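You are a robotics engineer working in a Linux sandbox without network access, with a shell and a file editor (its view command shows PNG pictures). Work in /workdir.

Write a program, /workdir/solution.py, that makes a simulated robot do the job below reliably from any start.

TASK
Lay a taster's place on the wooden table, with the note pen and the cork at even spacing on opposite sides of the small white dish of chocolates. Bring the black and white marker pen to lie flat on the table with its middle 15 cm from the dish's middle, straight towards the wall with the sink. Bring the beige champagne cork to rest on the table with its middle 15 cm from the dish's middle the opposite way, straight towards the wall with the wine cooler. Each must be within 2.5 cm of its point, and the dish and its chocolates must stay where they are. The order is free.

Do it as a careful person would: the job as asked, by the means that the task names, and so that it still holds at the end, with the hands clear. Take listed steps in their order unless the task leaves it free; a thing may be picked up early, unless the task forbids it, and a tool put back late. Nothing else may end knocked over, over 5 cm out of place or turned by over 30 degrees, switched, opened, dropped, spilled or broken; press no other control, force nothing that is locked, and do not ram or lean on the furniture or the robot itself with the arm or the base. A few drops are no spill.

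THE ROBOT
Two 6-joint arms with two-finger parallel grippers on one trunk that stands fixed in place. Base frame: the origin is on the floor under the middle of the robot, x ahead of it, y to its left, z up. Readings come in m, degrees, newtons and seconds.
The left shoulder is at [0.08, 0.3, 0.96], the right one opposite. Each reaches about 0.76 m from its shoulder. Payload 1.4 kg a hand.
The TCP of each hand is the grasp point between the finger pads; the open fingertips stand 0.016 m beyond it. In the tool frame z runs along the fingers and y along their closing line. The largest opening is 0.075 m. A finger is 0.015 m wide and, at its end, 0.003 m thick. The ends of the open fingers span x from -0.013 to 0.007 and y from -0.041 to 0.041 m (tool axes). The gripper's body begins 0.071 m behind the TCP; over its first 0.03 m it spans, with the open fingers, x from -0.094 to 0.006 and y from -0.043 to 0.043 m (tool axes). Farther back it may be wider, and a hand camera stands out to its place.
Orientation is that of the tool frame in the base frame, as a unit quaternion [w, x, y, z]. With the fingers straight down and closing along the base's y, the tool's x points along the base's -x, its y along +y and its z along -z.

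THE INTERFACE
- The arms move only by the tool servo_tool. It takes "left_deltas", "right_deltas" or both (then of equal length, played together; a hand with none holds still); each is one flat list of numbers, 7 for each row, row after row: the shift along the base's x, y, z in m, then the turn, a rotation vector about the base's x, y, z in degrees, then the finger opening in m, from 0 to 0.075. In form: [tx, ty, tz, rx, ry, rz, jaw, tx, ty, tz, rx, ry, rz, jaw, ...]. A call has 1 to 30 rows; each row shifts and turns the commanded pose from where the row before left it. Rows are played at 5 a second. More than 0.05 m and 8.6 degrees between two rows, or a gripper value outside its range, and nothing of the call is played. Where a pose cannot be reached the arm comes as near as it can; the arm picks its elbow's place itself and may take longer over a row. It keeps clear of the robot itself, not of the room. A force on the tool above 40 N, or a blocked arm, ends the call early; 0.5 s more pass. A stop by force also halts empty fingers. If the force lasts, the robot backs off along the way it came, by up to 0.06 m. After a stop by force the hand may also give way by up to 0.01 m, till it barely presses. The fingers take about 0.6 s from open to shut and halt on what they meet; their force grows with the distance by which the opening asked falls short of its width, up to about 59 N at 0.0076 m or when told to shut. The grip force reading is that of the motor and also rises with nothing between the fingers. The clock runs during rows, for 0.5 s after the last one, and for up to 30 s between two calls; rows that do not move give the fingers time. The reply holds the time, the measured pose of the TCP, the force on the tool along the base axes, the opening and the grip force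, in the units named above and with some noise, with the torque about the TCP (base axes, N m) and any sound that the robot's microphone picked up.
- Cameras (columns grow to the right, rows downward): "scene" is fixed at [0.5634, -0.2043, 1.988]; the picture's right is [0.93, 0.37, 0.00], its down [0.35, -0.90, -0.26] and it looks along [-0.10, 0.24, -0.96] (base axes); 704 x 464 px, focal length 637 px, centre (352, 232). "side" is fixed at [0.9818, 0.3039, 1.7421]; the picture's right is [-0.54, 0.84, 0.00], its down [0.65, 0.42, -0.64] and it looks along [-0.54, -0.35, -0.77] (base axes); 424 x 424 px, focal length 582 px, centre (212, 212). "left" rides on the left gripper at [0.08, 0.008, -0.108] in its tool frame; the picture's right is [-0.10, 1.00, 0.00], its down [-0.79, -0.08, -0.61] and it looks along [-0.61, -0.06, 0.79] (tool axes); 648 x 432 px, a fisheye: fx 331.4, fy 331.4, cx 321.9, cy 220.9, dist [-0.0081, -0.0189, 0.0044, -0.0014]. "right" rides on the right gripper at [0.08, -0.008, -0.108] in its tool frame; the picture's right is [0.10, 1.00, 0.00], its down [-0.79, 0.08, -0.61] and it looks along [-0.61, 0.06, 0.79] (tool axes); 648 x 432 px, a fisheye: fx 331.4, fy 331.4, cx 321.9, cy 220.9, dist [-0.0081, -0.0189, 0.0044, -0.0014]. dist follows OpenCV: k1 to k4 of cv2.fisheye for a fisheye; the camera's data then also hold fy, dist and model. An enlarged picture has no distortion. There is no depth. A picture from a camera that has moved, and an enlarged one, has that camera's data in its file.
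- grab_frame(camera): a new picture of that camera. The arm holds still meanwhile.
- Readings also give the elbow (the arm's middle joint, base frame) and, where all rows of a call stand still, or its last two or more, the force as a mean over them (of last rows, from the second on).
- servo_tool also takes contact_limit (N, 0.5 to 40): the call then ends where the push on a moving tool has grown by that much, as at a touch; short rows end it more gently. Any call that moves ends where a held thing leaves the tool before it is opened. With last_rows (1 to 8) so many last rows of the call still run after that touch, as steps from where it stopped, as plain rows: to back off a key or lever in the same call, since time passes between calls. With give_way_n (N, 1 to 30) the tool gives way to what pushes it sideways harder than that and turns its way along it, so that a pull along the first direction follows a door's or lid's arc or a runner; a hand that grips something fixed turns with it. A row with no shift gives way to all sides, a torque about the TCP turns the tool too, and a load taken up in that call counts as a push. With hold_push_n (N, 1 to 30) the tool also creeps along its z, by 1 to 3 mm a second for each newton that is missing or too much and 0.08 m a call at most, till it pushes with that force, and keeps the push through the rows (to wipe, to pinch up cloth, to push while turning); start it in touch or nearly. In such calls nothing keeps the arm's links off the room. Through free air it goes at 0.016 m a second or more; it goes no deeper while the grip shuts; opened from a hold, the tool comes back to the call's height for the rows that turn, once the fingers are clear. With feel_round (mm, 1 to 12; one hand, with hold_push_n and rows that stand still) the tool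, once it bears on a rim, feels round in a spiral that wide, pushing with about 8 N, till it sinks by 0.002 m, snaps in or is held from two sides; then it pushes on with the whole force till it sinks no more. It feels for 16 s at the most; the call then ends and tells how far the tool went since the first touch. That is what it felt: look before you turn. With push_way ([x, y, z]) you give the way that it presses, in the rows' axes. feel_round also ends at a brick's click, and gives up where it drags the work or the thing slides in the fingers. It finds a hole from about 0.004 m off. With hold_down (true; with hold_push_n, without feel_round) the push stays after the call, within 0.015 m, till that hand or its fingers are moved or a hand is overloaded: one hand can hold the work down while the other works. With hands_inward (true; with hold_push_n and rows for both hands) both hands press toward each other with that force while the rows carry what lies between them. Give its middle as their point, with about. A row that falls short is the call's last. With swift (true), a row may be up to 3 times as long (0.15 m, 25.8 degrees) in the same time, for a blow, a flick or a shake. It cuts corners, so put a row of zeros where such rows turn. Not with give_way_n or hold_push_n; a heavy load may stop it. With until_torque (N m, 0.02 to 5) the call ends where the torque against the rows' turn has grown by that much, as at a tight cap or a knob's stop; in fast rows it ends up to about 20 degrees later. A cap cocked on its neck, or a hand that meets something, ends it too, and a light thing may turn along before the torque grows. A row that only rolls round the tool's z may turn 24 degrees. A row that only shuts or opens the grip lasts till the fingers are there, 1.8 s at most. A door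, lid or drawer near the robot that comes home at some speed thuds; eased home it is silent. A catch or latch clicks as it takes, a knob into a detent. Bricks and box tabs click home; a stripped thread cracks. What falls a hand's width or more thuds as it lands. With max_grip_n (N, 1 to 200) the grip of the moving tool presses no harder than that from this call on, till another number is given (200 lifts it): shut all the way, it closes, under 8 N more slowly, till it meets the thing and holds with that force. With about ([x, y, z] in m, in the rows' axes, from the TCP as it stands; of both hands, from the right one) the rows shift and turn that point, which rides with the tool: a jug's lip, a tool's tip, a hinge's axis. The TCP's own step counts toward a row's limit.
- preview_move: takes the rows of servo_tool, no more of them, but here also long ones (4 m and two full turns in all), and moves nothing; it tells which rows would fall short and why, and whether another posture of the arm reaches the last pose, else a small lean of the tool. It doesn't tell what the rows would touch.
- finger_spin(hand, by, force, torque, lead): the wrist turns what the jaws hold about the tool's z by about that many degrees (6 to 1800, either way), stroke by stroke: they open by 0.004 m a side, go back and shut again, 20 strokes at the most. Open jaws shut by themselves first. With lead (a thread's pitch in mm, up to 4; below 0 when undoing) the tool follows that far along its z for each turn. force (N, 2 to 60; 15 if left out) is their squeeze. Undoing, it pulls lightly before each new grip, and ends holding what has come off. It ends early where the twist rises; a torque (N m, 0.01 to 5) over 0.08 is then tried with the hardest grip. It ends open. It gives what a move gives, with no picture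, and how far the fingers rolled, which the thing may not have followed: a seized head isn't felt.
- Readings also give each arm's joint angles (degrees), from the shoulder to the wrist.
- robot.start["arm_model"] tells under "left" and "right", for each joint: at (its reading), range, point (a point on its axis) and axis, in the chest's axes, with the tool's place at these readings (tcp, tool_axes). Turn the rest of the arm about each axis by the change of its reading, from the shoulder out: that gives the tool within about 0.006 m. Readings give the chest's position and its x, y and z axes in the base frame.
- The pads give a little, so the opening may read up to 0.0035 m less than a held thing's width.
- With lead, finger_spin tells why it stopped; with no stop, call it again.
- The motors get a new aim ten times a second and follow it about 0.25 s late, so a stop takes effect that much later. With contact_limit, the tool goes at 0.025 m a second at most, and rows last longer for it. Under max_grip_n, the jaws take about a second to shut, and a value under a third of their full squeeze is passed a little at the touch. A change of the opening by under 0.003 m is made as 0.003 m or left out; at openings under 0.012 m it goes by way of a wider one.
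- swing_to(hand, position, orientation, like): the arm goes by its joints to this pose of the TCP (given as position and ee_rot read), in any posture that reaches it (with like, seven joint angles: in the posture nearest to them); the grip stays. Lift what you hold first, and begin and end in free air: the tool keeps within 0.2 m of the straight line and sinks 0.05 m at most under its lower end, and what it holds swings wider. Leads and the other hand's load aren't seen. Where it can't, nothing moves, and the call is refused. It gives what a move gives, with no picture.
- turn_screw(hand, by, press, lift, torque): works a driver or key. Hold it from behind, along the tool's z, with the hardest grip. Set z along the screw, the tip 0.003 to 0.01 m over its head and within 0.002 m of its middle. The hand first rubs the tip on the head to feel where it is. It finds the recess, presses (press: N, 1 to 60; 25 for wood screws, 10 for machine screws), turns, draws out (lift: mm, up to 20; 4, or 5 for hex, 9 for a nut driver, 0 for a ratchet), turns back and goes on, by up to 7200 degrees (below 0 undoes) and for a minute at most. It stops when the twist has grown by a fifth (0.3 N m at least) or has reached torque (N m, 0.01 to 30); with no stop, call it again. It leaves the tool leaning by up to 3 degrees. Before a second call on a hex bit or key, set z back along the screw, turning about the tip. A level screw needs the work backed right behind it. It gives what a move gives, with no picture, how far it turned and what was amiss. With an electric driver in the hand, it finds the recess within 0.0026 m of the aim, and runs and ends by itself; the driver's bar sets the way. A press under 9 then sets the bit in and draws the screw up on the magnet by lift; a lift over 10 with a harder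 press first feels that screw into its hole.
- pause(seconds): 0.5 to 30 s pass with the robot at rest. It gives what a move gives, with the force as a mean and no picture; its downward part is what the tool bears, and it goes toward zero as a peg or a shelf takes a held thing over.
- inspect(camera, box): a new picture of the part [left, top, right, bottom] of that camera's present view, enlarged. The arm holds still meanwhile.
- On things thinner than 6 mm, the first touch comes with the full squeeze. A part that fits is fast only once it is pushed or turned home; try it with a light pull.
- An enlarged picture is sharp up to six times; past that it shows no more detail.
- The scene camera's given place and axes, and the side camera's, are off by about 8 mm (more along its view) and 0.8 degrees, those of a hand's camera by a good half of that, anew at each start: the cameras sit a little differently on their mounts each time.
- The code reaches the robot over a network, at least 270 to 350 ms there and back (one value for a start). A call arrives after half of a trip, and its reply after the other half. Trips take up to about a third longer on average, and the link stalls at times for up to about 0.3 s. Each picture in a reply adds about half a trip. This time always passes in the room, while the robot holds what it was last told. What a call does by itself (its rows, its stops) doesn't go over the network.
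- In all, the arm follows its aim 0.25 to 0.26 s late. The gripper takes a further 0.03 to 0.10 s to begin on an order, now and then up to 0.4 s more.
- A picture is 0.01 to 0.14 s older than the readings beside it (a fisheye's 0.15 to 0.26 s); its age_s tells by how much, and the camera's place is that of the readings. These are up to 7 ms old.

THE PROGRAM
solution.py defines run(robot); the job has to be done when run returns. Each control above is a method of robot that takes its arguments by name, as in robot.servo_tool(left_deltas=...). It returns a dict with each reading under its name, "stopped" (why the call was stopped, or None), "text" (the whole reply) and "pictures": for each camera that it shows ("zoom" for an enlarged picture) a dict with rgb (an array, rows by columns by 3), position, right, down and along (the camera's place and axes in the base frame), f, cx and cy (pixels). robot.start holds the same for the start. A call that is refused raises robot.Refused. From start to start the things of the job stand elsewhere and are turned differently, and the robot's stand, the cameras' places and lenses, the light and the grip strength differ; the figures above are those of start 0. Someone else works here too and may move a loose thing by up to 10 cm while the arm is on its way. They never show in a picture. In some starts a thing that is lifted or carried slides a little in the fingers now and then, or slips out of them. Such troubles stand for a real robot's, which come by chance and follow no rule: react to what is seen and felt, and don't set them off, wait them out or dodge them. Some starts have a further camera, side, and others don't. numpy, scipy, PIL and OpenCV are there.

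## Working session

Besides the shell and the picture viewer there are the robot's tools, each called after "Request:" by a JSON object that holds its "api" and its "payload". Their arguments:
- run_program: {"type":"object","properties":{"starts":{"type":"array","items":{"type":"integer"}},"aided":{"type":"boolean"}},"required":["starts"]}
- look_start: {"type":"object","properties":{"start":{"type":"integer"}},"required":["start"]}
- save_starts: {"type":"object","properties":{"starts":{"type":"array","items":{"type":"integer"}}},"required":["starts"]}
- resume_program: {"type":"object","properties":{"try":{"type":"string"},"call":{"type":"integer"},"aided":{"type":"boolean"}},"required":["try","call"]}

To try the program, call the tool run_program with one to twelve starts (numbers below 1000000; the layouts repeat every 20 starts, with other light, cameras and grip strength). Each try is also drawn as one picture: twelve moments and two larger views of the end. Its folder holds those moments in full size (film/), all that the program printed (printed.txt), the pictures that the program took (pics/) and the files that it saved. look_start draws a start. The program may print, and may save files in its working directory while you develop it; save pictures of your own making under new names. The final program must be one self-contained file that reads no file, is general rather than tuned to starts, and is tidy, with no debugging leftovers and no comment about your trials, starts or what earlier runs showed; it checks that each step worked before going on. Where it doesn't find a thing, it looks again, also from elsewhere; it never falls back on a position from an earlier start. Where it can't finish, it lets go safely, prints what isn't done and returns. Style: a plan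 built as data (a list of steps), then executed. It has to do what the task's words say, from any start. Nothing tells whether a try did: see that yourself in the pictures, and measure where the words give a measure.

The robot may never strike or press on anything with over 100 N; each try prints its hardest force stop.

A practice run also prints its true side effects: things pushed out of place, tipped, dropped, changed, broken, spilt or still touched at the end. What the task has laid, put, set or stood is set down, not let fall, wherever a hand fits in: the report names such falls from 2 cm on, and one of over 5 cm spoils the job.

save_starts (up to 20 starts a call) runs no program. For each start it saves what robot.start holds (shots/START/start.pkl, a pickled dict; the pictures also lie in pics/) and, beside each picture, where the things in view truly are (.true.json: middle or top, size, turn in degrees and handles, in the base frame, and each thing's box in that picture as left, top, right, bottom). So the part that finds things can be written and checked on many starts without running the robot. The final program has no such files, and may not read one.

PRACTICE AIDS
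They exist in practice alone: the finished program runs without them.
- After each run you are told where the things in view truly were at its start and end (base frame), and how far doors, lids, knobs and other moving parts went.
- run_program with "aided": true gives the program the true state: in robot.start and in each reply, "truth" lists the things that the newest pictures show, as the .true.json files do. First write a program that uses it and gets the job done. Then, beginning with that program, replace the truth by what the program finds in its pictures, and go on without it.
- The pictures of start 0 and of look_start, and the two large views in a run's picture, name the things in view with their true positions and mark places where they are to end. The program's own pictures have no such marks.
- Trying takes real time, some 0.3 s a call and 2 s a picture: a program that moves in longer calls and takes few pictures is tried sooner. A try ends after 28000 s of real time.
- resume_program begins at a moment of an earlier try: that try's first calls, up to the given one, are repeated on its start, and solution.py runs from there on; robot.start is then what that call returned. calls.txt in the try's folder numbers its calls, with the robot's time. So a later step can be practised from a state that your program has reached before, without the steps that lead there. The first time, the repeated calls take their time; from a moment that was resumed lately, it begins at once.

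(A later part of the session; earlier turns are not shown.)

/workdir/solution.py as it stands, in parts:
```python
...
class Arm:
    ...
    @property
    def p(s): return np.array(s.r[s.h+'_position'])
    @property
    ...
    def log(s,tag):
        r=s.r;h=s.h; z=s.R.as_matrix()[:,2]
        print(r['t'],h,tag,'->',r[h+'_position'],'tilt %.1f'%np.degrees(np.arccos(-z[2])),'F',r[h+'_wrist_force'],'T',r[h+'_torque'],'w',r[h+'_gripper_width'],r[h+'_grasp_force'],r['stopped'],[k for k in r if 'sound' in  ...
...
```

```bash
cd /workdir; cat > dev/p0_head.py <<'EOF'
"""Lay a taster's place: the marker pen and the cork on opposite sides of the dish of chocolates.

The fixed cameras find the three things and judge the result. A hand's own camera guides the last
centimetres of each grasp. The table is found by touch, both to pick up and to set down.
Lengths are in metres and angles in degrees, all in the base frame.
"""
from dataclasses import dataclass, replace
from itertools import product

import cv2
import numpy as np
from scipy.optimize import least_squares
from scipy.spatial import cKDTree
from scipy.spatial.transform import Rotation

# The job. The robot faces the table's long side, the sink on its right, the wine cooler on its left.
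TABLE_Z = 0.92
GOAL_FROM_DISH = {"cork": np.array([0.0, 0.15]), "pen": np.array([0.0, -0.15])}
TOLERANCE = 0.025
GOOD_ENOUGH = 0.014
WORK_AREA = np.array([[0.25, -0.80], [0.90, 0.70]])
UP = np.array([0.0, 0.0, 1.0])


def heading(angle):
    """The level unit vector(s) at this angle from the base's x."""
    angle = np.radians(angle)
    return np.stack([np.cos(angle), np.sin(angle)], axis=-1)


def bearing(vector):
    return np.degrees(np.arctan2(vector[..., 1], vector[..., 0]))


def wrap(angle):
    return (angle + 180.0) % 360.0 - 180.0


def unit(vector):
    return vector / np.linalg.norm(vector, axis=-1, keepdims=True)


EOF
cat > dev/p1_see.py <<'EOF'
# ---------------------------------------------------------------------------------------- seeing

class View:
    """A picture with its camera. `pivot` is the TCP if the camera rides on a hand."""

    def __init__(self, picture, pivot=None):
        self.rgb = np.asarray(picture["rgb"], np.float32)
        self.position = np.asarray(picture["position"], float)
        self.axes = np.array([picture["right"], picture["down"], picture["along"]], float)
        self.focal = float(picture["f"])
        self.centre = np.array([picture["cx"], picture["cy"]], float) - 0.5
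        self.size = np.array(self.rgb.shape[1::-1])
        self.dist = picture["dist"] if picture.get("model") == "fisheye" else None
        self.pivot = pivot

    def _bent(self, angle):
        return angle * (1 + sum(k * angle ** (2 * i + 2) for i, k in enumerate(self.dist)))

    def pixels(self, points):
        local = (np.asarray(points) - self.position) @ self.axes.T
        if self.dist is None:
            return self.centre + self.focal * local[..., :2] / np.maximum(local[..., 2:], 1e-6)
        across = np.linalg.norm(local[..., :2], axis=-1, keepdims=True) + 1e-12
        angle = np.minimum(np.arctan2(across, local[..., 2:]), 1.5)
        return self.centre + self.focal * self._bent(angle) * local[..., :2] / across

    def rays(self, pixels):
        flat = (np.asarray(pixels, float) - self.centre) / self.focal
        across = np.linalg.norm(flat, axis=-1, keepdims=True) + 1e-12
        angles = np.linspace(0, 1.5, 300)
        angle = np.arctan(across) if self.dist is None else np.interp(across, self._bent(angles), angles)
        return np.concatenate([np.sin(angle) * flat / across, np.cos(angle)], axis=-1) @ self.axes

    def on_level(self, rays, height):
        """Where these rays come down to this height over the table."""
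        return self.position + rays * (self.position[2] - TABLE_Z - height) / np.maximum(-rays[..., 2:], 1e-3)

    def shows(self, points):
        pixels = self.pixels(points)
        return np.all((pixels >= 0) & (pixels <= self.size - 1), axis=-1)

    def colours(self, points):
        pixels = np.clip(np.rint(self.pixels(points)), 0, self.size - 1).astype(int)
        return self.rgb[pixels[..., 1], pixels[..., 0]]


@dataclass
class Shape:
    """The bright part of a thing as surface points, about the spot on the table under its middle."""
    points: np.ndarray
    height: float
    lying: bool = False
    normals: np.ndarray = None


def revolved(profile):
    """Points of a body of revolution about z, from (z, radius) pairs."""
    ring = heading(np.arange(0, 360, 10))
    return np.concatenate([np.column_stack([radius * ring, np.full(len(ring), z)]) for z, radius in profile])


def laid(points, pitch=0.0):
    """The same points with their axis along x, raised by `pitch`."""
    return Rotation.from_euler("y", 90 - pitch, degrees=True).apply(points)


CORK_PROFILE = [(-0.024, 0.012), (-0.022, 0.0133), (0.006, 0.0158), (0.017, 0.0158), (0.024, 0.0095)]
BARREL = revolved([(-0.0597, 0.0083), (0.017, 0.0083)])
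SHAPES = {
    "dish": [Shape(revolved([(0.0, 0.04), (0.019, 0.0705)]), 0.019)],
    "cork": [Shape(revolved(CORK_PROFILE) + 0.024 * UP, 0.026),
             Shape(laid(revolved(CORK_PROFILE), 5.0) + 0.0152 * UP, 0.015, True)],
    "pen": [Shape(laid(BARREL) + 0.009 * UP, 0.009, True, laid(unit(BARREL * [1, 1, 0])))],
}
OUTLINE_WAYS = heading(np.arange(0, 360, 11.25))


@dataclass
class Sight:
    """A thing as seen: its middle, the way its cap or head points if it lies, and how well it fits.

    `rise` is how much higher the table seems to a hand's camera than the arm's readings have it.
    """
    xy: np.ndarray
    yaw: float
    lying: bool
    rise: float
    misfit: float

    def local(self, along, across, height):
        """Base-frame points from offsets along and across the thing and over the table."""
        along, across = np.broadcast_arrays(along, across)
        xy = self.xy + along[..., None] * heading(self.yaw) + across[..., None] * heading(self.yaw + 90)
        return np.concatenate([xy, np.full(along.shape + (1,), TABLE_Z + self.rise + height)], axis=-1)


def whiteness(rgb):
    return rgb.min(axis=-1)


def orangeness(rgb):
    red, green, blue = np.moveaxis(rgb, -1, 0)
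    return np.where(green > 0.45 * red, red - blue, 0)


def blobs(view, name):
    """Outlines (pixels) and mean colours of patches of the thing's colour that stand out all round."""
    score = cv2.GaussianBlur((orangeness if name == "cork" else whiteness)(view.rgb), (0, 0), 0.7)
    levels = range(45, 126, 10) if name == "cork" else range(75, 226, 25)
    brush = np.ones((3, 3), np.uint8)
    for level in levels:
        mask = cv2.morphologyEx((score > level).astype(np.uint8), cv2.MORPH_CLOSE, brush)
        for outline in cv2.findContours(mask, cv2.RETR_EXTERNAL, cv2.CHAIN_APPROX_NONE)[0]:
            left, top, width, height = cv2.boundingRect(outline)
            area = cv2.contourArea(outline)
            cut_off = min(left, top) < 1 or np.any(np.array([left + width, top + height]) >= view.size)
            if area < 30 or cut_off or area < 0.7 * cv2.contourArea(cv2.convexHull(outline)):
                continue
            gap = 2 + int(0.04 * np.sqrt(area))
            left, top = max(left - 2 * gap, 0), max(top - 2 * gap, 0)
            window = np.s_[top:top + height + 4 * gap, left:left + width + 4 * gap]
            inside = cv2.drawContours(np.zeros_like(mask[window]), [outline], -1, 1, -1, offset=(-left, -top))
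            ring = cv2.dilate(inside, brush, iterations=2 * gap) > cv2.dilate(inside, brush, iterations=gap)
            lit = (inside > 0) & (mask[window] > 0)
            if np.percentile(score[window][ring], 65) < 0.62 * np.median(score[window][lit]):
                yield outline[:, 0], np.median(view.rgb[window][lit], axis=0)


def fit_shape(view, rays, shape):
    """Move the shape over the table till its outline meets the one that these rays touch.

    A hand's camera is not quite where it is read, so for it the table may also rise and slope a
    little about the TCP. Returns None if the outline is of another size altogether.
    """
    middle = unit(rays.mean(axis=0))
    side = unit(np.cross(middle, view.axes[1]))
    plane = np.array([side, np.cross(middle, side)])
    spot = view.on_level(middle, shape.height)
    distance = np.linalg.norm(spot - view.position)
    pixel = distance / view.focal
    noise = np.hypot(0.0004, 0.3 * pixel)
    on_hand = view.pivot is not None
    pivot = view.pivot if on_hand else spot
    slack = np.array([0.006, 0.06, 0.06]) * (1.0 if on_hand else 0.01)

    def extent(ways):
        flat = distance * (ways @ plane.T) / (ways @ middle)[:, None]
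        return (flat @ OUTLINE_WAYS.T).max(axis=0)

    def placed(state):
        turn = Rotation.from_rotvec(state[2] * UP)
        rise, *slope = state[4:] * slack
        points = turn.apply(shape.points) + [state[0], state[1], TABLE_Z + rise]
        if shape.normals is not None:
            points = points[np.sum(turn.apply(shape.normals) * unit(view.position - points), axis=1) > -0.05]
        return Rotation.from_rotvec([*slope, 0]).apply(points - pivot) + pivot

    def residuals(state):
        error = extent(placed(state) - view.position) + state[3] * pixel - seen
        return np.concatenate([0.5 * error / noise, state[3:]])

    seen = extent(rays) + 0.5 * pixel
    long_way = np.linalg.eigh(np.cov(view.on_level(rays, shape.height)[:, :2].T))[1][:, 1]
    fits = []
    for yaw in bearing(long_way) + np.array([0, 180] if shape.lying and shape.normals is None else [0]):
        start = np.array([*(spot[:2] - shape.points[:, 0].mean() * heading(yaw)), np.radians(yaw), 0, 0, 0, 0])
        if 0.7 < seen.mean() / extent(placed(start) - view.position).mean() < 1.4:
            fits.append(least_squares(residuals, start, x_scale=[0.002, 0.002, 0.1, 1, 1, 1, 1],
                                      loss="soft_l1", ftol=1e-3, max_nfev=20))
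    if not fits:
        return None
    best = min(fits, key=lambda fit: fit.cost)
    return Sight(best.x[:2], wrap(np.degrees(best.x[2])), shape.lying, best.x[4] * slack[0], best.cost)


def capped(view, barrel):
    """The pen whose white barrel this is, turned so that its yaw points to the black cap, or None."""
    def cap_contrast(pen):
        along = np.linspace(0.030, 0.062, 12)[:, None]
        strips = [np.median(view.colours(pen.local(along, np.array(across), 0.012)).reshape(-1, 3), axis=0) + 8
                  for across in ([-0.005, -0.002, 0.002, 0.005], [0.018, 0.022], [-0.018, -0.022])]
        greyness = [np.log(colour[2] / colour[0]) for colour in strips]
        return greyness[0] - np.mean(greyness[1:])

    turned = replace(barrel, xy=barrel.xy - 0.0427 * heading(barrel.yaw), yaw=wrap(barrel.yaw + 180))
    other, pen = sorted([barrel, turned], key=cap_contrast)
    return pen if cap_contrast(pen) > max(0.06, cap_contrast(other) + 0.04) else None


def holds_chocolates(view, dish):
    along, across = np.meshgrid(*[np.linspace(-0.035, 0.035, 15)] * 2)
    rim = 0.058 * heading(np.arange(0, 360, 15))
    china = np.median(whiteness(view.colours(dish.local(rim[:, 0], rim[:, 1], 0.016))))
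    return 0.12 < np.mean(whiteness(view.colours(dish.local(along, across, 0.015))) < 0.6 * china) < 0.7


def find(view, name, near=None, within=0.05, worst=12.0):
    """The places in this picture that look like the named thing, the best first."""
    found = []
    for outline, (red, green, blue) in blobs(view, name):
        rays = view.rays(outline)
        spot = view.on_level(unit(rays.mean(axis=0)), SHAPES[name][0].height)[:2]
        in_colour = 0.55 * red < green < 0.92 * red if name == "cork" else blue > 0.65 * red
        in_place = np.all((spot > WORK_AREA[0]) & (spot < WORK_AREA[1]))
        if not (in_colour and in_place) or near is not None and np.linalg.norm(spot - near) > within + 0.03:
            continue
        for shape in SHAPES[name]:
            sight = fit_shape(view, rays, shape)
            if sight and sight.misfit < worst and name == "pen":
                sight = capped(view, sight)
            if sight and sight.misfit < worst and (name != "dish" or holds_chocolates(view, sight)):
                found.append(sight)
    places = []
    for sight in sorted(found, key=lambda sight: sight.misfit):
        if all(np.linalg.norm(sight.xy - other.xy) > 0.03 for other in places):
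            places.append(sight)
    return [sight for sight in places if near is None or np.linalg.norm(sight.xy - near) < within]


EOF
cat > dev/tsee.py <<'EOF'
import pickle, json, sys, time, numpy as np
exec(open('/workdir/dev/p0_head.py').read()+open('/workdir/dev/p1_see.py').read())
N={'pen':'marker pen','cork':'champagne cork','dish':'small dish'}
cam=sys.argv[1]
rel=[]
for s in range(int(sys.argv[2]),int(sys.argv[3])):
    d=pickle.load(open(f'/workdir/shots/{s}/start.pkl','rb'))
    if cam not in d['pictures']: print(s,'no',cam); continue
    T={o['name']:o for o in json.load(open(f'/workdir/shots/{s}/pics/000_scene.true.json'))['things']}
    v=View(d['pictures'][cam]); line=f'{s:2d}'; t=time.time(); E={}
    for n in N:
        f=find(v,n,worst=40); tr=np.array(T[N[n]]['centre'][:2])
        if not f: line+=f' | {n} NONE'; continue
        e=(f[0].xy-tr)*1000; E[n]=e
        line+=f' | {n} {e[0]:4.0f} {e[1]:4.0f} m{f[0].misfit:4.1f}'+(f' y{f[0].yaw:4.0f}' if f[0].lying else '')+''.join(f' [{g.misfit:.0f}]' for g in f[1:3])
    if len(E)==3: rel.append([*E['dish'],*(E['pen']-E['dish']),*(E['cork']-E['dish'])])
    print(line,f'{time.time()-t:.1f}s')
rel=np.array(rel); print('mean',rel.mean(0).round(1),'std',rel.std(0).round(1),'max',abs(rel).max(0).round(1))
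EOF
python3 dev/tsee.py scene 0 80
```

```text
 0 | pen    7    2 m 2.0 y -70 | cork    6    5 m 4.7 [19] [20] | dish    7    2 m 1.6 0.3s
 1 | pen   -1  -10 m 0.9 y -70 | cork   -0   -9 m 0.9 [18] [18] | dish   -3  -10 m 1.1 0.4s
 2 | pen   -3   17 m 1.4 y -70 | cork   -2   15 m 1.3 [10] [18] | dish   -5   18 m 0.8 0.4s
 3 | pen    1    1 m 4.5 y -70 | cork   -6    2 m 6.7 [15] [16] | dish   -3    4 m 1.2 0.5s
 4 | pen    8    1 m 1.8 y -69 | cork    4   -0 m 1.8 [11] [11] | dish    2    1 m 1.1 0.4s
 5 | pen    0  -13 m 2.2 y -70 | cork   -4  -16 m 5.7 [12] [13] | dish   -3  -14 m 0.8 0.4s
 6 | pen    2    2 m 1.7 y -70 | cork    2    5 m 1.7 [14] [16] | dish    1    3 m 1.2 0.4s
 7 | pen  -14    1 m 1.2 y -70 | cork  -17    5 m 2.1 [16] [16] | dish  -15    4 m 1.4 0.4s
 8 | pen   11   -0 m 0.9 y -70 | cork   13    6 m 1.0 [17] | dish   14    3 m 1.5 0.3s
 9 | pen    9   -2 m 1.2 y -69 | cork    6   -6 m 1.1 [16] [17] | dish    4   -4 m 0.8 0.3s
10 | pen   -1    3 m 2.4 y -71 [21] | cork   -2    4 m 3.5 [12] [16] | dish   -2    3 m 0.9 0.5s
11 | pen   17  -15 m 1.3 y -71 | cork   14  -13 m 2.2 [13] | dish   15  -12 m 0.8 0.3s
12 | pen   -1    4 m 2.9 y -70 | cork   -0    9 m 3.9 | dish   -0    5 m 1.0 0.2s
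13 | pen   12    1 m 1.8 y -70 | cork   10    8 m 3.1 [11] [14] | dish   15    5 m 1.4 0.4s
14 | pen   -3   27 m 2.3 y -71 | cork   -3   29 m 3.5 [17] [17] | dish   -2   25 m 1.5 0.4s
15 | pen   19   19 m 3.2 y -70 | cork   20   21 m 1.6 [16] | dish   20   18 m 1.1 0.2s
16 | pen   14   14 m 1.2 y -70 | cork   15   15 m 0.7 [20] [22] | dish   14   15 m 1.3 0.4s
17 | pen   -1  -14 m 0.9 y -70 | cork   -4  -14 m 0.7 | dish   -3  -13 m 0.7 0.2s
18 | pen    1   14 m 1.9 y -70 | cork    0   18 m 3.4 [11] [13] | dish    0   16 m 1.5 0.5s
19 | pen  -20  -16 m 1.8 y -70 | cork  -22  -13 m 0.8 [9] [12] | dish  -20  -13 m 1.2 0.5s
20 | pen   -3   -1 m 1.3 y -70 | cork   -5   -1 m 0.6 | dish   -6    1 m 1.0 0.2s
21 | pen    2   -4 m 1.9 y -70 [17] | cork   -2   -4 m 0.6 | dish    0   -2 m 1.0 0.2s
22 | pen   -4  -21 m 2.4 y -69 | cork   -9  -19 m 4.5 | dish   -6  -16 m 1.2 0.2s
23 | pen   21   -8 m 4.0 y -70 | cork   17  -10 m 4.9 | dish   17   -8 m 1.3 0.2s
24 | pen  -13    4 m 3.5 y -70 | cork  -15    2 m 4.1 [19] [22] | dish  -17    1 m 0.8 0.3s
25 | pen  -10    7 m 3.2 y -70 | cork   -8    7 m 1.9 [15] [17] | dish  -12    4 m 0.7 0.3s
26 | pen   11    6 m 1.2 y -69 | cork    7    6 m 3.2 [18] [18] | dish    7    7 m 1.0 0.4s
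27 | pen   10   18 m 2.4 y -71 | cork   14   24 m 4.6 [16] | dish   12   18 m 1.3 0.3s
28 | pen   -8   14 m 3.9 y -71 | cork   -7   20 m 5.1 [17] [18] | dish   -5   14 m 1.6 0.5s
29 | pen  -10    3 m 1.9 y -70 | cork  -11   13 m 2.7 [13] [15] | dish   -9    7 m 1.3 0.3s
30 | pen   16   -8 m 2.9 y -70 | cork   11   -9 m 4.8 | dish   12   -6 m 1.0 0.2s
31 | pen    1    9 m 2.8 y -69 | cork   -0   10 m 1.1 [19] [21] | dish   -0   11 m 1.4 0.4s
32 | pen    7   -2 m 0.5 y -70 | cork    4   -4 m 1.8 [10] | dish    3   -2 m 0.9 0.3s
33 | pen   15   -7 m 4.1 y -70 | cork   14   -3 m 6.0 [17] [20] | dish   17   -7 m 1.2 0.5s
34 | pen    6  -11 m 2.9 y -70 | cork    2   -9 m 2.1 [10] [12] | dish    3   -9 m 1.9 0.5s
35 | pen   -8    7 m 3.4 y -70 | cork  -13   11 m 5.5 | dish   -9    9 m 0.8 0.2s
36 | pen   10  -11 m 1.5 y -70 | cork    8   -6 m 0.9 [17] [18] | dish   10   -8 m 1.7 0.3s
37 | pen   11  -14 m 1.7 y -71 | cork   16  -12 m 1.7 [11] [17] | dish   13  -15 m 0.9 0.4s
38 | pen   12   -1 m 2.9 y -70 | cork    9    0 m 2.5 [9] [12] | dish   10   -0 m 1.1 0.4s
39 | pen    4    2 m 0.6 y -70 | cork    1    3 m 1.7 [17] [20] | dish    1    5 m 0.9 0.4s
40 | pen   14    2 m 2.4 y -69 | cork   10    6 m 3.8 [17] | dish   13    5 m 1.3 0.3s
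41 | pen   -8  -19 m 2.8 y -71 | cork   -9  -15 m 1.6 [19] [19] | dish   -9  -18 m 1.2 0.4s
42 | pen   12   13 m 1.9 y -71 | cork   13   19 m 3.3 [14] [15] | dish   15   14 m 1.0 0.5s
43 | pen    7    4 m 1.3 y -70 | cork    8   13 m 1.1 [11] [12] | dish   12    9 m 1.9 0.5s
44 | pen  -19   11 m 2.3 y -70 | cork  -20    7 m 0.6 | dish  -23    9 m 0.8 0.2s
45 | pen   -4    5 m 2.3 y -71 | cork   -5    7 m 3.4 [14] | dish   -6    5 m 1.4 0.3s
46 | pen   10   -5 m 2.1 y -69 | cork   12    4 m 1.4 [18] [20] | dish   12   -1 m 1.1 0.4s
47 | pen   17  -24 m 1.6 y -70 | cork   17  -21 m 1.8 [15] [15] | dish   17  -23 m 1.9 0.5s
48 | pen   -4  -12 m 3.6 y -69 | cork   -9   -9 m 4.0 [18] [20] | dish   -5   -9 m 0.8 0.4s
49 | pen   -5  -14 m 3.3 y -70 | cork   -7  -11 m 4.9 [15] [20] | dish   -4  -11 m 0.7 0.4s
50 | pen    7  -19 m 4.0 y -69 | cork   -1  -10 m 1.9 [15] [19] | dish    5  -12 m 1.6 0.4s
51 | pen   -7    3 m 2.3 y -70 | cork  -10    4 m 1.5 [10] [15] | dish   -8    6 m 1.0 0.5s
52 | pen   13   13 m 1.9 y -70 | cork   13   14 m 3.5 [14] [18] | dish   13   13 m 1.2 0.3s
53 | pen   -1   -7 m 2.6 y -71 | cork    1   -4 m 4.4 [11] [12] | dish    0   -9 m 1.2 0.3s
54 | pen    6   13 m 1.7 y -70 | cork    2   12 m 0.9 | dish    2   15 m 0.9 0.2s
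55 | pen    2    9 m 2.6 y -69 [29] | cork   -1   14 m 3.1 | dish    1   12 m 1.6 0.2s
56 | pen   -0   -0 m 2.3 y -69 | cork   -6   -2 m 8.5 | dish   -4    3 m 1.1 0.1s
57 | pen    1   -9 m 2.8 y -70 | cork    3   -6 m 0.6 [18] [19] | dish    2   -7 m 1.1 0.3s
58 | pen   -4  -11 m 2.3 y -70 | cork   -7   -9 m 9.6 [12] [14] | dish   -6   -9 m 1.1 0.6s
59 | pen   -3  -18 m 2.4 y -71 | cork   -1  -13 m 1.0 | dish   -0  -16 m 1.5 0.2s
60 | pen   -1   -7 m 1.4 y -69 | cork   -1   -4 m 1.0 | dish   -3   -6 m 1.4 0.2s
61 | pen    2    5 m 1.8 y -70 | cork    0    7 m 3.5 [19] [23] | dish    1    6 m 1.6 0.3s
62 | pen    3   13 m 1.8 y -70 | cork   -1   13 m 3.1 [14] [16] | dish    0   13 m 0.7 0.6s
63 | pen    4   -5 m 1.0 y -70 | cork    4   -4 m 1.4 [13] [16] | dish    4   -4 m 1.4 0.6s
64 | pen   12   -9 m 3.1 y -70 | cork    9  -12 m 3.2 [17] [18] | dish    9  -13 m 0.7 0.4s
65 | pen    4   -3 m 2.9 y -70 | cork    2    2 m 1.9 | dish    6   -0 m 1.1 0.2s
66 | pen    3   10 m 1.3 y -70 | cork    4   15 m 4.2 [15] [15] | dish    2   13 m 1.6 0.4s
67 | pen  -22    4 m 1.6 y -70 | cork  -21    9 m 3.1 [13] [16] | dish  -21    5 m 0.8 0.5s
68 | pen    1    2 m 2.7 y -70 | cork    0    5 m 3.0 [12] [15] | dish   -0    3 m 1.3 0.4s
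69 | pen    5   -2 m 2.8 y -70 | cork    7    5 m 4.0 [15] [17] | dish    9   -1 m 1.6 0.3s
70 | pen   28   11 m 0.8 y -70 | cork   26   10 m 2.6 | dish   26   12 m 1.2 0.2s
71 | pen    2   -7 m 1.9 y -70 | cork   -1   -5 m 7.7 | dish    2   -5 m 1.2 0.2s
72 | pen   19   -6 m 1.3 y -70 | cork   13   -4 m 1.1 | dish   15   -2 m 1.7 0.2s
73 | pen   -1   13 m 2.4 y -71 | cork   -0   13 m 5.6 [16] | dish   -3   10 m 0.8 0.2s
74 | pen   -1  -17 m 2.1 y -71 | cork   -0  -13 m 2.9 [16] [22] | dish    1  -17 m 1.2 0.5s
75 | pen    0  -13 m 1.7 y -70 | cork  273  331 m16.8 y 154 [27] | dish    1  -12 m 0.7 0.2s
76 | pen  -11   16 m 1.0 y -71 | cork  -10   20 m 0.8 [17] [18] | dish  -11   19 m 1.2 0.5s
77 | pen   12  -17 m 1.0 y -69 | cork    6   -8 m 1.5 [5] [9] | dish   10   -9 m 1.1 0.4s
78 | pen   -2   -3 m 2.2 y -70 | cork   -2   -4 m 3.4 | dish   -3   -3 m 1.0 0.2s
79 | pen   -8    4 m 1.0 y -71 | cork   -8   -0 m 3.2 [7] | dish  -12    2 m 0.7 0.3s
mean [ 1.7  0.6  0.9 -1.3  2.9  5.2] std [ 9.8 10.4  2.1  2.1 30.4 38. ] max [ 25.7  25.3   5.9   7.7 272.3 342.6]
```

```bash
cd /workdir; cat > dev/crops.py <<'EOF'
import pickle, json, sys, time, numpy as np
from PIL import Image, ImageDraw
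exec(open('/workdir/dev/p0_head.py').read()+open('/workdir/dev/p1_see.py').read())
S=[75,58,56,71,77,79,3,19,38,2]
M=Image.new('RGB',(150*10,300))
for k,s in enumerate(S):
    d=pickle.load(open(f'/workdir/shots/{s}/start.pkl','rb'))
    T={o['name']:o for o in json.load(open(f'/workdir/shots/{s}/pics/000_scene.true.json'))['things']}
    v=View(d['pictures']['scene']); im=Image.fromarray(d['pictures']['scene']['rgb'])
    b=T['champagne cork']['box']; c=((b[0]+b[2])//2,(b[1]+b[3])//2)
    M.paste(im.crop((c[0]-25,c[1]-25,c[0]+25,c[1]+25)).resize((150,150),0),(150*k,0))
    print(s,v.rgb[c[1]-2:c[1]+3,c[0]-2:c[0]+3].mean((0,1)), np.median(v.rgb[c[1]-25:c[1]+25,c[0]-25:c[0]+25],axis=(0,1)))
    f=[g for g in find(v,'cork',worst=40) if np.linalg.norm(g.xy-T['champagne cork']['centre'][:2])>0.05]
    if f:
        c=v.pixels([*f[0].xy,0.946]).astype(int); M.paste(im.crop((c[0]-25,c[1]-25,c[0]+25,c[1]+25)).resize((150,150),0),(150*k,150))
M.save('/tmp/a.png')
EOF
python3 dev/crops.py
```

```text
75 [254.48 254.56 158.08] [108.  91.  66.]
58 [253.8  239.76 165.  ] [103.  83.  62.]
56 [235.2  187.04 108.24] [70. 59. 44.]
71 [241.76 182.12  92.48] [82. 64. 42.]
77 [251.56 189.72 100.52] [83. 63. 42.]
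79 [254.12 196.52 103.92] [89. 65. 44.]
3 [239.48 201.68 119.4 ] [85. 69. 48.]
19 [252.64 201.88 107.36] [80. 68. 48.]
38 [253.72 237.68 154.4 ] [101.  85.  64.]
2 [246.16 186.6  100.76] [74. 62. 45.]
```

View /tmp/a.png

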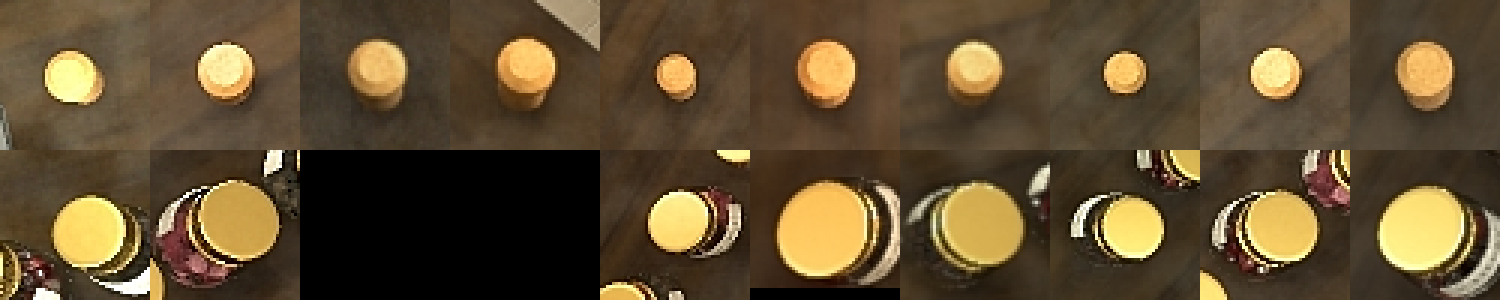

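```bash
cd /workdir; sed -i 's/0.55 \* red < green < 0.92 \* red if name/0.55 * red < green < 1.03 * red if name/; s/range(45, 126, 10)/range(45, 136, 10)/' dev/p1_see.py
cat > dev/thand.py <<'EOF'
import pickle, json, sys, time, numpy as np
from PIL import Image
exec(open('/workdir/dev/p0_head.py').read()+open('/workdir/dev/p1_see.py').read())
def load(f):
    p=json.load(open(f+'.json')); p['rgb']=np.array(Image.open(f+'.png').convert('RGB')); return p
D='/workdir/runs/003_start0/pics/'
for f,n,piv in [('001_zoom','pen',None),('002_zoom','cork',None),('003_zoom','dish',None),('006_left','cork',[0.4818,0.1339,1.0457]),('009_left','cork',[0.4905,0.1289,0.9933]),('012_left','cork',[0.5255,0.1164,0.9583]),('032_left','cork',[0.6596,0.1712,0.9992]),('032_left','dish',[0.6596,0.1712,0.9992]),('006_left','dish',[0.4818,0.1339,1.0457]),('006_left','pen',[0.4818,0.1339,1.0457]),('../../002_start0/pics/017_right','pen',[0.4957,-0.2995,1.0496])]:
    t=time.time(); v=View(load(D+f),None if piv is None else np.array(piv))
    print(f,n,[(s.xy.round(4),round(s.yaw),s.lying,round(s.rise,4),round(s.misfit,1)) for s in find(v,n,worst=60)],round(time.time()-t,2))
EOF
python3 dev/thand.py | sed 's/np.float64//g; s/array//g'; python3 dev/tsee.py scene 75 76;  python3 dev/tsee.py side 0 40 | cut -c1-130
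```

```text
001_zoom pen [(([ 0.5445, -0.1352]), -70, True, (0.0), (12.8))] 0.05
002_zoom cork [(([0.5312, 0.1208]), 91, False, (0.0), (2.2))] 0.11
003_zoom dish [(([0.6707, 0.0244]), 75, False, (0.0), (3.2))] 0.06
006_left cork [(([0.525 , 0.1171]), 152, False, (0.0134), (2.2)), (([0.5997, 0.0966]), 172, True, (0.0346), (13.7))] 0.15
009_left cork [(([0.524 , 0.1158]), 157, False, (0.0111), (3.3)), (([0.6024, 0.0828]), -24, True, (-0.0033), (12.2))] 0.07
012_left cork [(([0.5716, 0.0945]), -21, True, (-0.0043), (9.1))] 0.04
032_left cork [(([0.6646, 0.1733]), 168, False, (0.0115), (2.0)), (([0.7537, 0.1539]), 6, True, (0.0355), (24.5)), (([0.8802, 0.2335]), 120, False, (-0.0041), (46.9))] 0.09
032_left dish [] 0.07
006_left dish [(([0.65  , 0.0318]), 164, False, (0.0062), (12.1))] 0.08
006_left pen [(([ 0.5787, -0.1794]), -69, True, (-0.0009), (2.1))] 0.06
../../002_start0/pics/017_right pen [(([ 0.5382, -0.1344]), -67, True, (-0.0004), (3.5)), (([ 0.7289, -0.6984]), 144, True, (0.0045), (18.3)), (([ 0.8076, -0.682 ]), 150, True, (0.0033), (19.5)), (([ 0.6255, -0.6077]), 140, True, (0.0591), (28.3))] 0.15
75 | pen    0  -13 m 1.7 y -70 | cork   -0  -10 m 1.9 [17] | dish    1  -12 m 0.7 0.3s
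mean [  0.8 -11.5  -0.4  -1.4  -0.9   1.9] std [0. 0. 0. 0. 0. 0.] max [ 0.8 11.5  0.4  1.4  0.9  1.9]
 0 | pen    1  -20 m10.1 y -69 | cork   -4  -14 m 6.4 | dish    3  -12 m 1.9 0.1s
 1 | pen    7  -11 m 1.0 y -70 [11] [22] | cork -105  610 m 3.3 y-100 [4] [5] | dish    5  -15 m 1.1 0.4s
 2 | pen    6   10 m 4.9 y -69 | cork  -12    5 m10.1 y-152 | dish    6   13 m 1.2 0.1s
 3 | pen    0   -6 m 1.2 y -69 [14] [20] | cork  -87  652 m 1.7 y -86 [4] [4] | dish   -3   -8 m 1.3 0.4s
 4 | pen   -3   -7 m 9.6 y -70 | cork   -9   -2 m11.6 | dish   -2   -2 m 1.9 0.1s
 5 | pen   -4    9 m 3.5 y -71 | cork  300  488 m 8.7 y-162 [9] [11] | dish   -3    1 m 0.8 0.1s
 6 | pen   -8    1 m 1.6 y -70 | cork  -10    5 m 4.5 [7] [7] | dish   -7   -0 m 0.9 0.3s
 7 | pen    3   -4 m 6.1 y -70 | cork    0   -4 m 5.0 [19] | dish    5   -1 m 1.0 0.2s
 8 | pen  -18   -6 m15.3 y -72 | cork  -17   -0 m 8.3 | dish   -8   -2 m 1.5 0.1s
 9 | pen   -4    4 m 7.9 y -71 | cork   -9    7 m 5.3 | dish   -3    5 m 1.9 0.1s
10 | pen   -4    7 m 4.9 y -69 | cork   -5   -6 m 8.8 y -79 [21] | dish   -7    9 m 1.7 0.2s
11 | pen    6    5 m 1.0 y -70 | cork  196  808 m 3.3 y -80 [5] [6] | dish    5    3 m 1.2 0.5s
12 | pen   -1   17 m 2.6 y -70 [38] | cork  -18   39 m12.4 y 115 | dish    2   16 m 1.9 0.1s
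13 | pen   -9    0 m13.7 y -70 | cork  -41    5 m26.7 y -68 | dish   -6    3 m 1.8 0.1s
14 | pen   -6    3 m 1.1 y -70 | cork   -5    4 m 3.2 [12] | dish   -8    6 m 1.6 0.2s
15 | pen    1    2 m 2.0 y -71 | cork   -3   16 m 7.4 y 100 | dish    3   -1 m 1.2 0.2s
16 | pen   13    2 m 2.2 y -71 | cork   -5   -6 m 5.3 y-161 [6] [9] | dish   12    2 m 0.8 0.3s
17 | pen  -11  -14 m 5.8 y -72 | cork  -21   -8 m 4.8 y-174 [7] [8] | dish   -2   -7 m 1.4 0.4s
18 | pen    1    2 m 2.5 y -69 | cork   -4   -8 m 4.7 y -90 | dish   -1    6 m 1.5 0.1s
19 | pen   -1   -0 m 2.7 y -70 [38] | cork   -2   -2 m 2.5 [9] [12] | dish   -4   -3 m 0.8 0.4s
20 | pen   -2   -4 m 1.0 y -70 [18] [19] | cork  267  401 m 5.3 y 177 [6] [7] | dish   -4   -8 m 1.1 0.3s
21 | pen    8   -4 m 4.3 y -69 | cork    4   -4 m 4.7 | dish    7    1 m 1.0 0.1s
22 | pen   -5   -3 m 1.8 y -71 [25] | cork   -7   -0 m 7.0 [11] [13] | dish   -5   -4 m 1.0 0.5s
23 | pen   -0    2 m 2.2 y -70 [37] | cork   -1    2 m 1.4 [5] [7] | dish   -4    2 m 1.5 0.4s
24 | pen  -15    9 m 2.4 y -71 [8] | cork  -25   24 m 7.1 y 122 | dish  -11    8 m 0.9 0.1s
25 | pen  -12    9 m 2.3 y -70 | cork  266  401 m 7.0 y-153 [12] | dish  -12    9 m 2.0 0.2s
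26 | pen   -1   -7 m 4.5 y -69 [33] | cork   -0   -2 m 3.1 | dish   -0   -2 m 1.9 0.2s
27 | pen    0   -3 m 3.7 y -71 | cork   -9   10 m10.3 y 122 | dish    3   -3 m 1.8 0.1s
28 | pen   14    3 m 0.6 y -69 [29] | cork   12    4 m 3.3 [31] | dish   12    7 m 1.6 0.2s
29 | pen   -6  -12 m 0.6 y -70 [30] | cork   -8    1 m 4.8 y  87 [9] [9] | dish   -6  -14 m 1.0 0.3s
30 | pen    2   -8 m 9.3 y -69 | cork  -12   -9 m 4.4 y-149 [6] [7] | dish    6   -0 m 1.3 0.5s
31 | pen   -8   -1 m 7.8 y -70 | cork  250  272 m16.3 [17] | dish   -6    1 m 1.6 0.2s
32 | pen   -3  -16 m 4.0 y -69 | cork   -7  -14 m 7.7 | dish   -4  -10 m 1.0 0.2s
33 | pen    0    8 m 0.8 y -70 [24] [26] | cork    2   19 m 3.6 y  72 [4] [9] | dish   -1    5 m 1.1 0.3s
34 | pen    9    3 m 1.7 y -71 | cork    4    1 m 7.7 [21] [26] | dish    4    7 m 0.8 0.3s
35 | pen   17    3 m 1.0 y -70 [26] | cork  309  387 m 3.4 y 164 [3] [6] | dish   19    2 m 1.7 0.3s
36 | pen   -3    0 m 8.2 y -71 | cork   -4    3 m 6.5 | dish    1    2 m 1.3 0.1s
37 | pen    8    1 m 5.2 y -70 | cork    4    1 m 5.5 [6] [7] | dish   11    4 m 1.2 0.4s
38 | pen   -2   -9 m 3.2 y -70 | cork   -4  -17 m 6.2 y -79 [17] | dish   -4   -1 m 0.9 0.2s
39 | pen    9    7 m 3.4 y -68 [7] | cork   -8   -2 m 5.2 y-145 [9] [13] | dish    9    9 m 0.7 0.3s
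mean [ 1.00e-01  7.00e-01 -6.00e-01 -1.40e+00  2.92e+01  1.01e+02] std [  6.8   6.8   3.    3.7 102.1 215. ] max [ 19.4  15.6   9.
```

```bash
cd /workdir; cat > dev/crops.py <<'EOF'
import pickle, json, sys, time, numpy as np
from PIL import Image, ImageDraw
exec(open('/workdir/dev/p0_head.py').read()+open('/workdir/dev/p1_see.py').read())
S=[2,10,12,13,15,16,24,31,33,38]
M=Image.new('RGB',(150*10,600))
for k,s in enumerate(S):
    d=pickle.load(open(f'/workdir/shots/{s}/start.pkl','rb'))
    T={o['name']:o for o in json.load(open(f'/workdir/shots/{s}/pics/000_side.true.json'))['things']}
    v=View(d['pictures']['side']); im=Image.fromarray(d['pictures']['side']['rgb'])
    b=T['champagne cork']['box']; c=((b[0]+b[2])//2,(b[1]+b[3])//2); box=(c[0]-25,c[1]-25,c[0]+25,c[1]+25)
    M.paste(im.crop(box).resize((150,150),0),(150*k,0))
    R,G,B=np.moveaxis(v.rgb,-1,0)
    for j,sc in enumerate([(R-B)*1.5,(R-G)*3,(R-B)/(R+20)*300]):
        M.paste(Image.fromarray(np.clip(sc,0,255).astype(np.uint8)).crop(box).resize((150,150),0),(150*k,150*(j+1)))
M.save('/tmp/a.png')
def load(f):
    p=json.load(open(f+'.json')); p['rgb']=np.array(Image.open(f+'.png').convert('RGB')); return p
p=load('/workdir/runs/003_start0/pics/013_zoom'); v=View(p)
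R=Rotation.from_euler('z',-20,degrees=True)*Rotation.from_euler('y',-50,degrees=True)*Rotation.from_matrix(np.diag([-1.,1,-1]))
for y in (-0.0385,0.0385): print(v.pixels(np.array([0.5255,0.1164,0.9583])+R.apply([[0.007,y,0.016],[-0.003,y,0.016]]))*520/648)
print(R.inv().apply(v.position-[0.5255,0.1164,0.9583]))
EOF
python3 dev/crops.py
```

```text
[[ 41.48585213 177.67069698]
 [ 55.86175619 223.14548946]]
[[474.82224952 139.48734193]
 [471.64286641 188.02582316]]
[ 0.07904646  0.00910228 -0.10789428]
```

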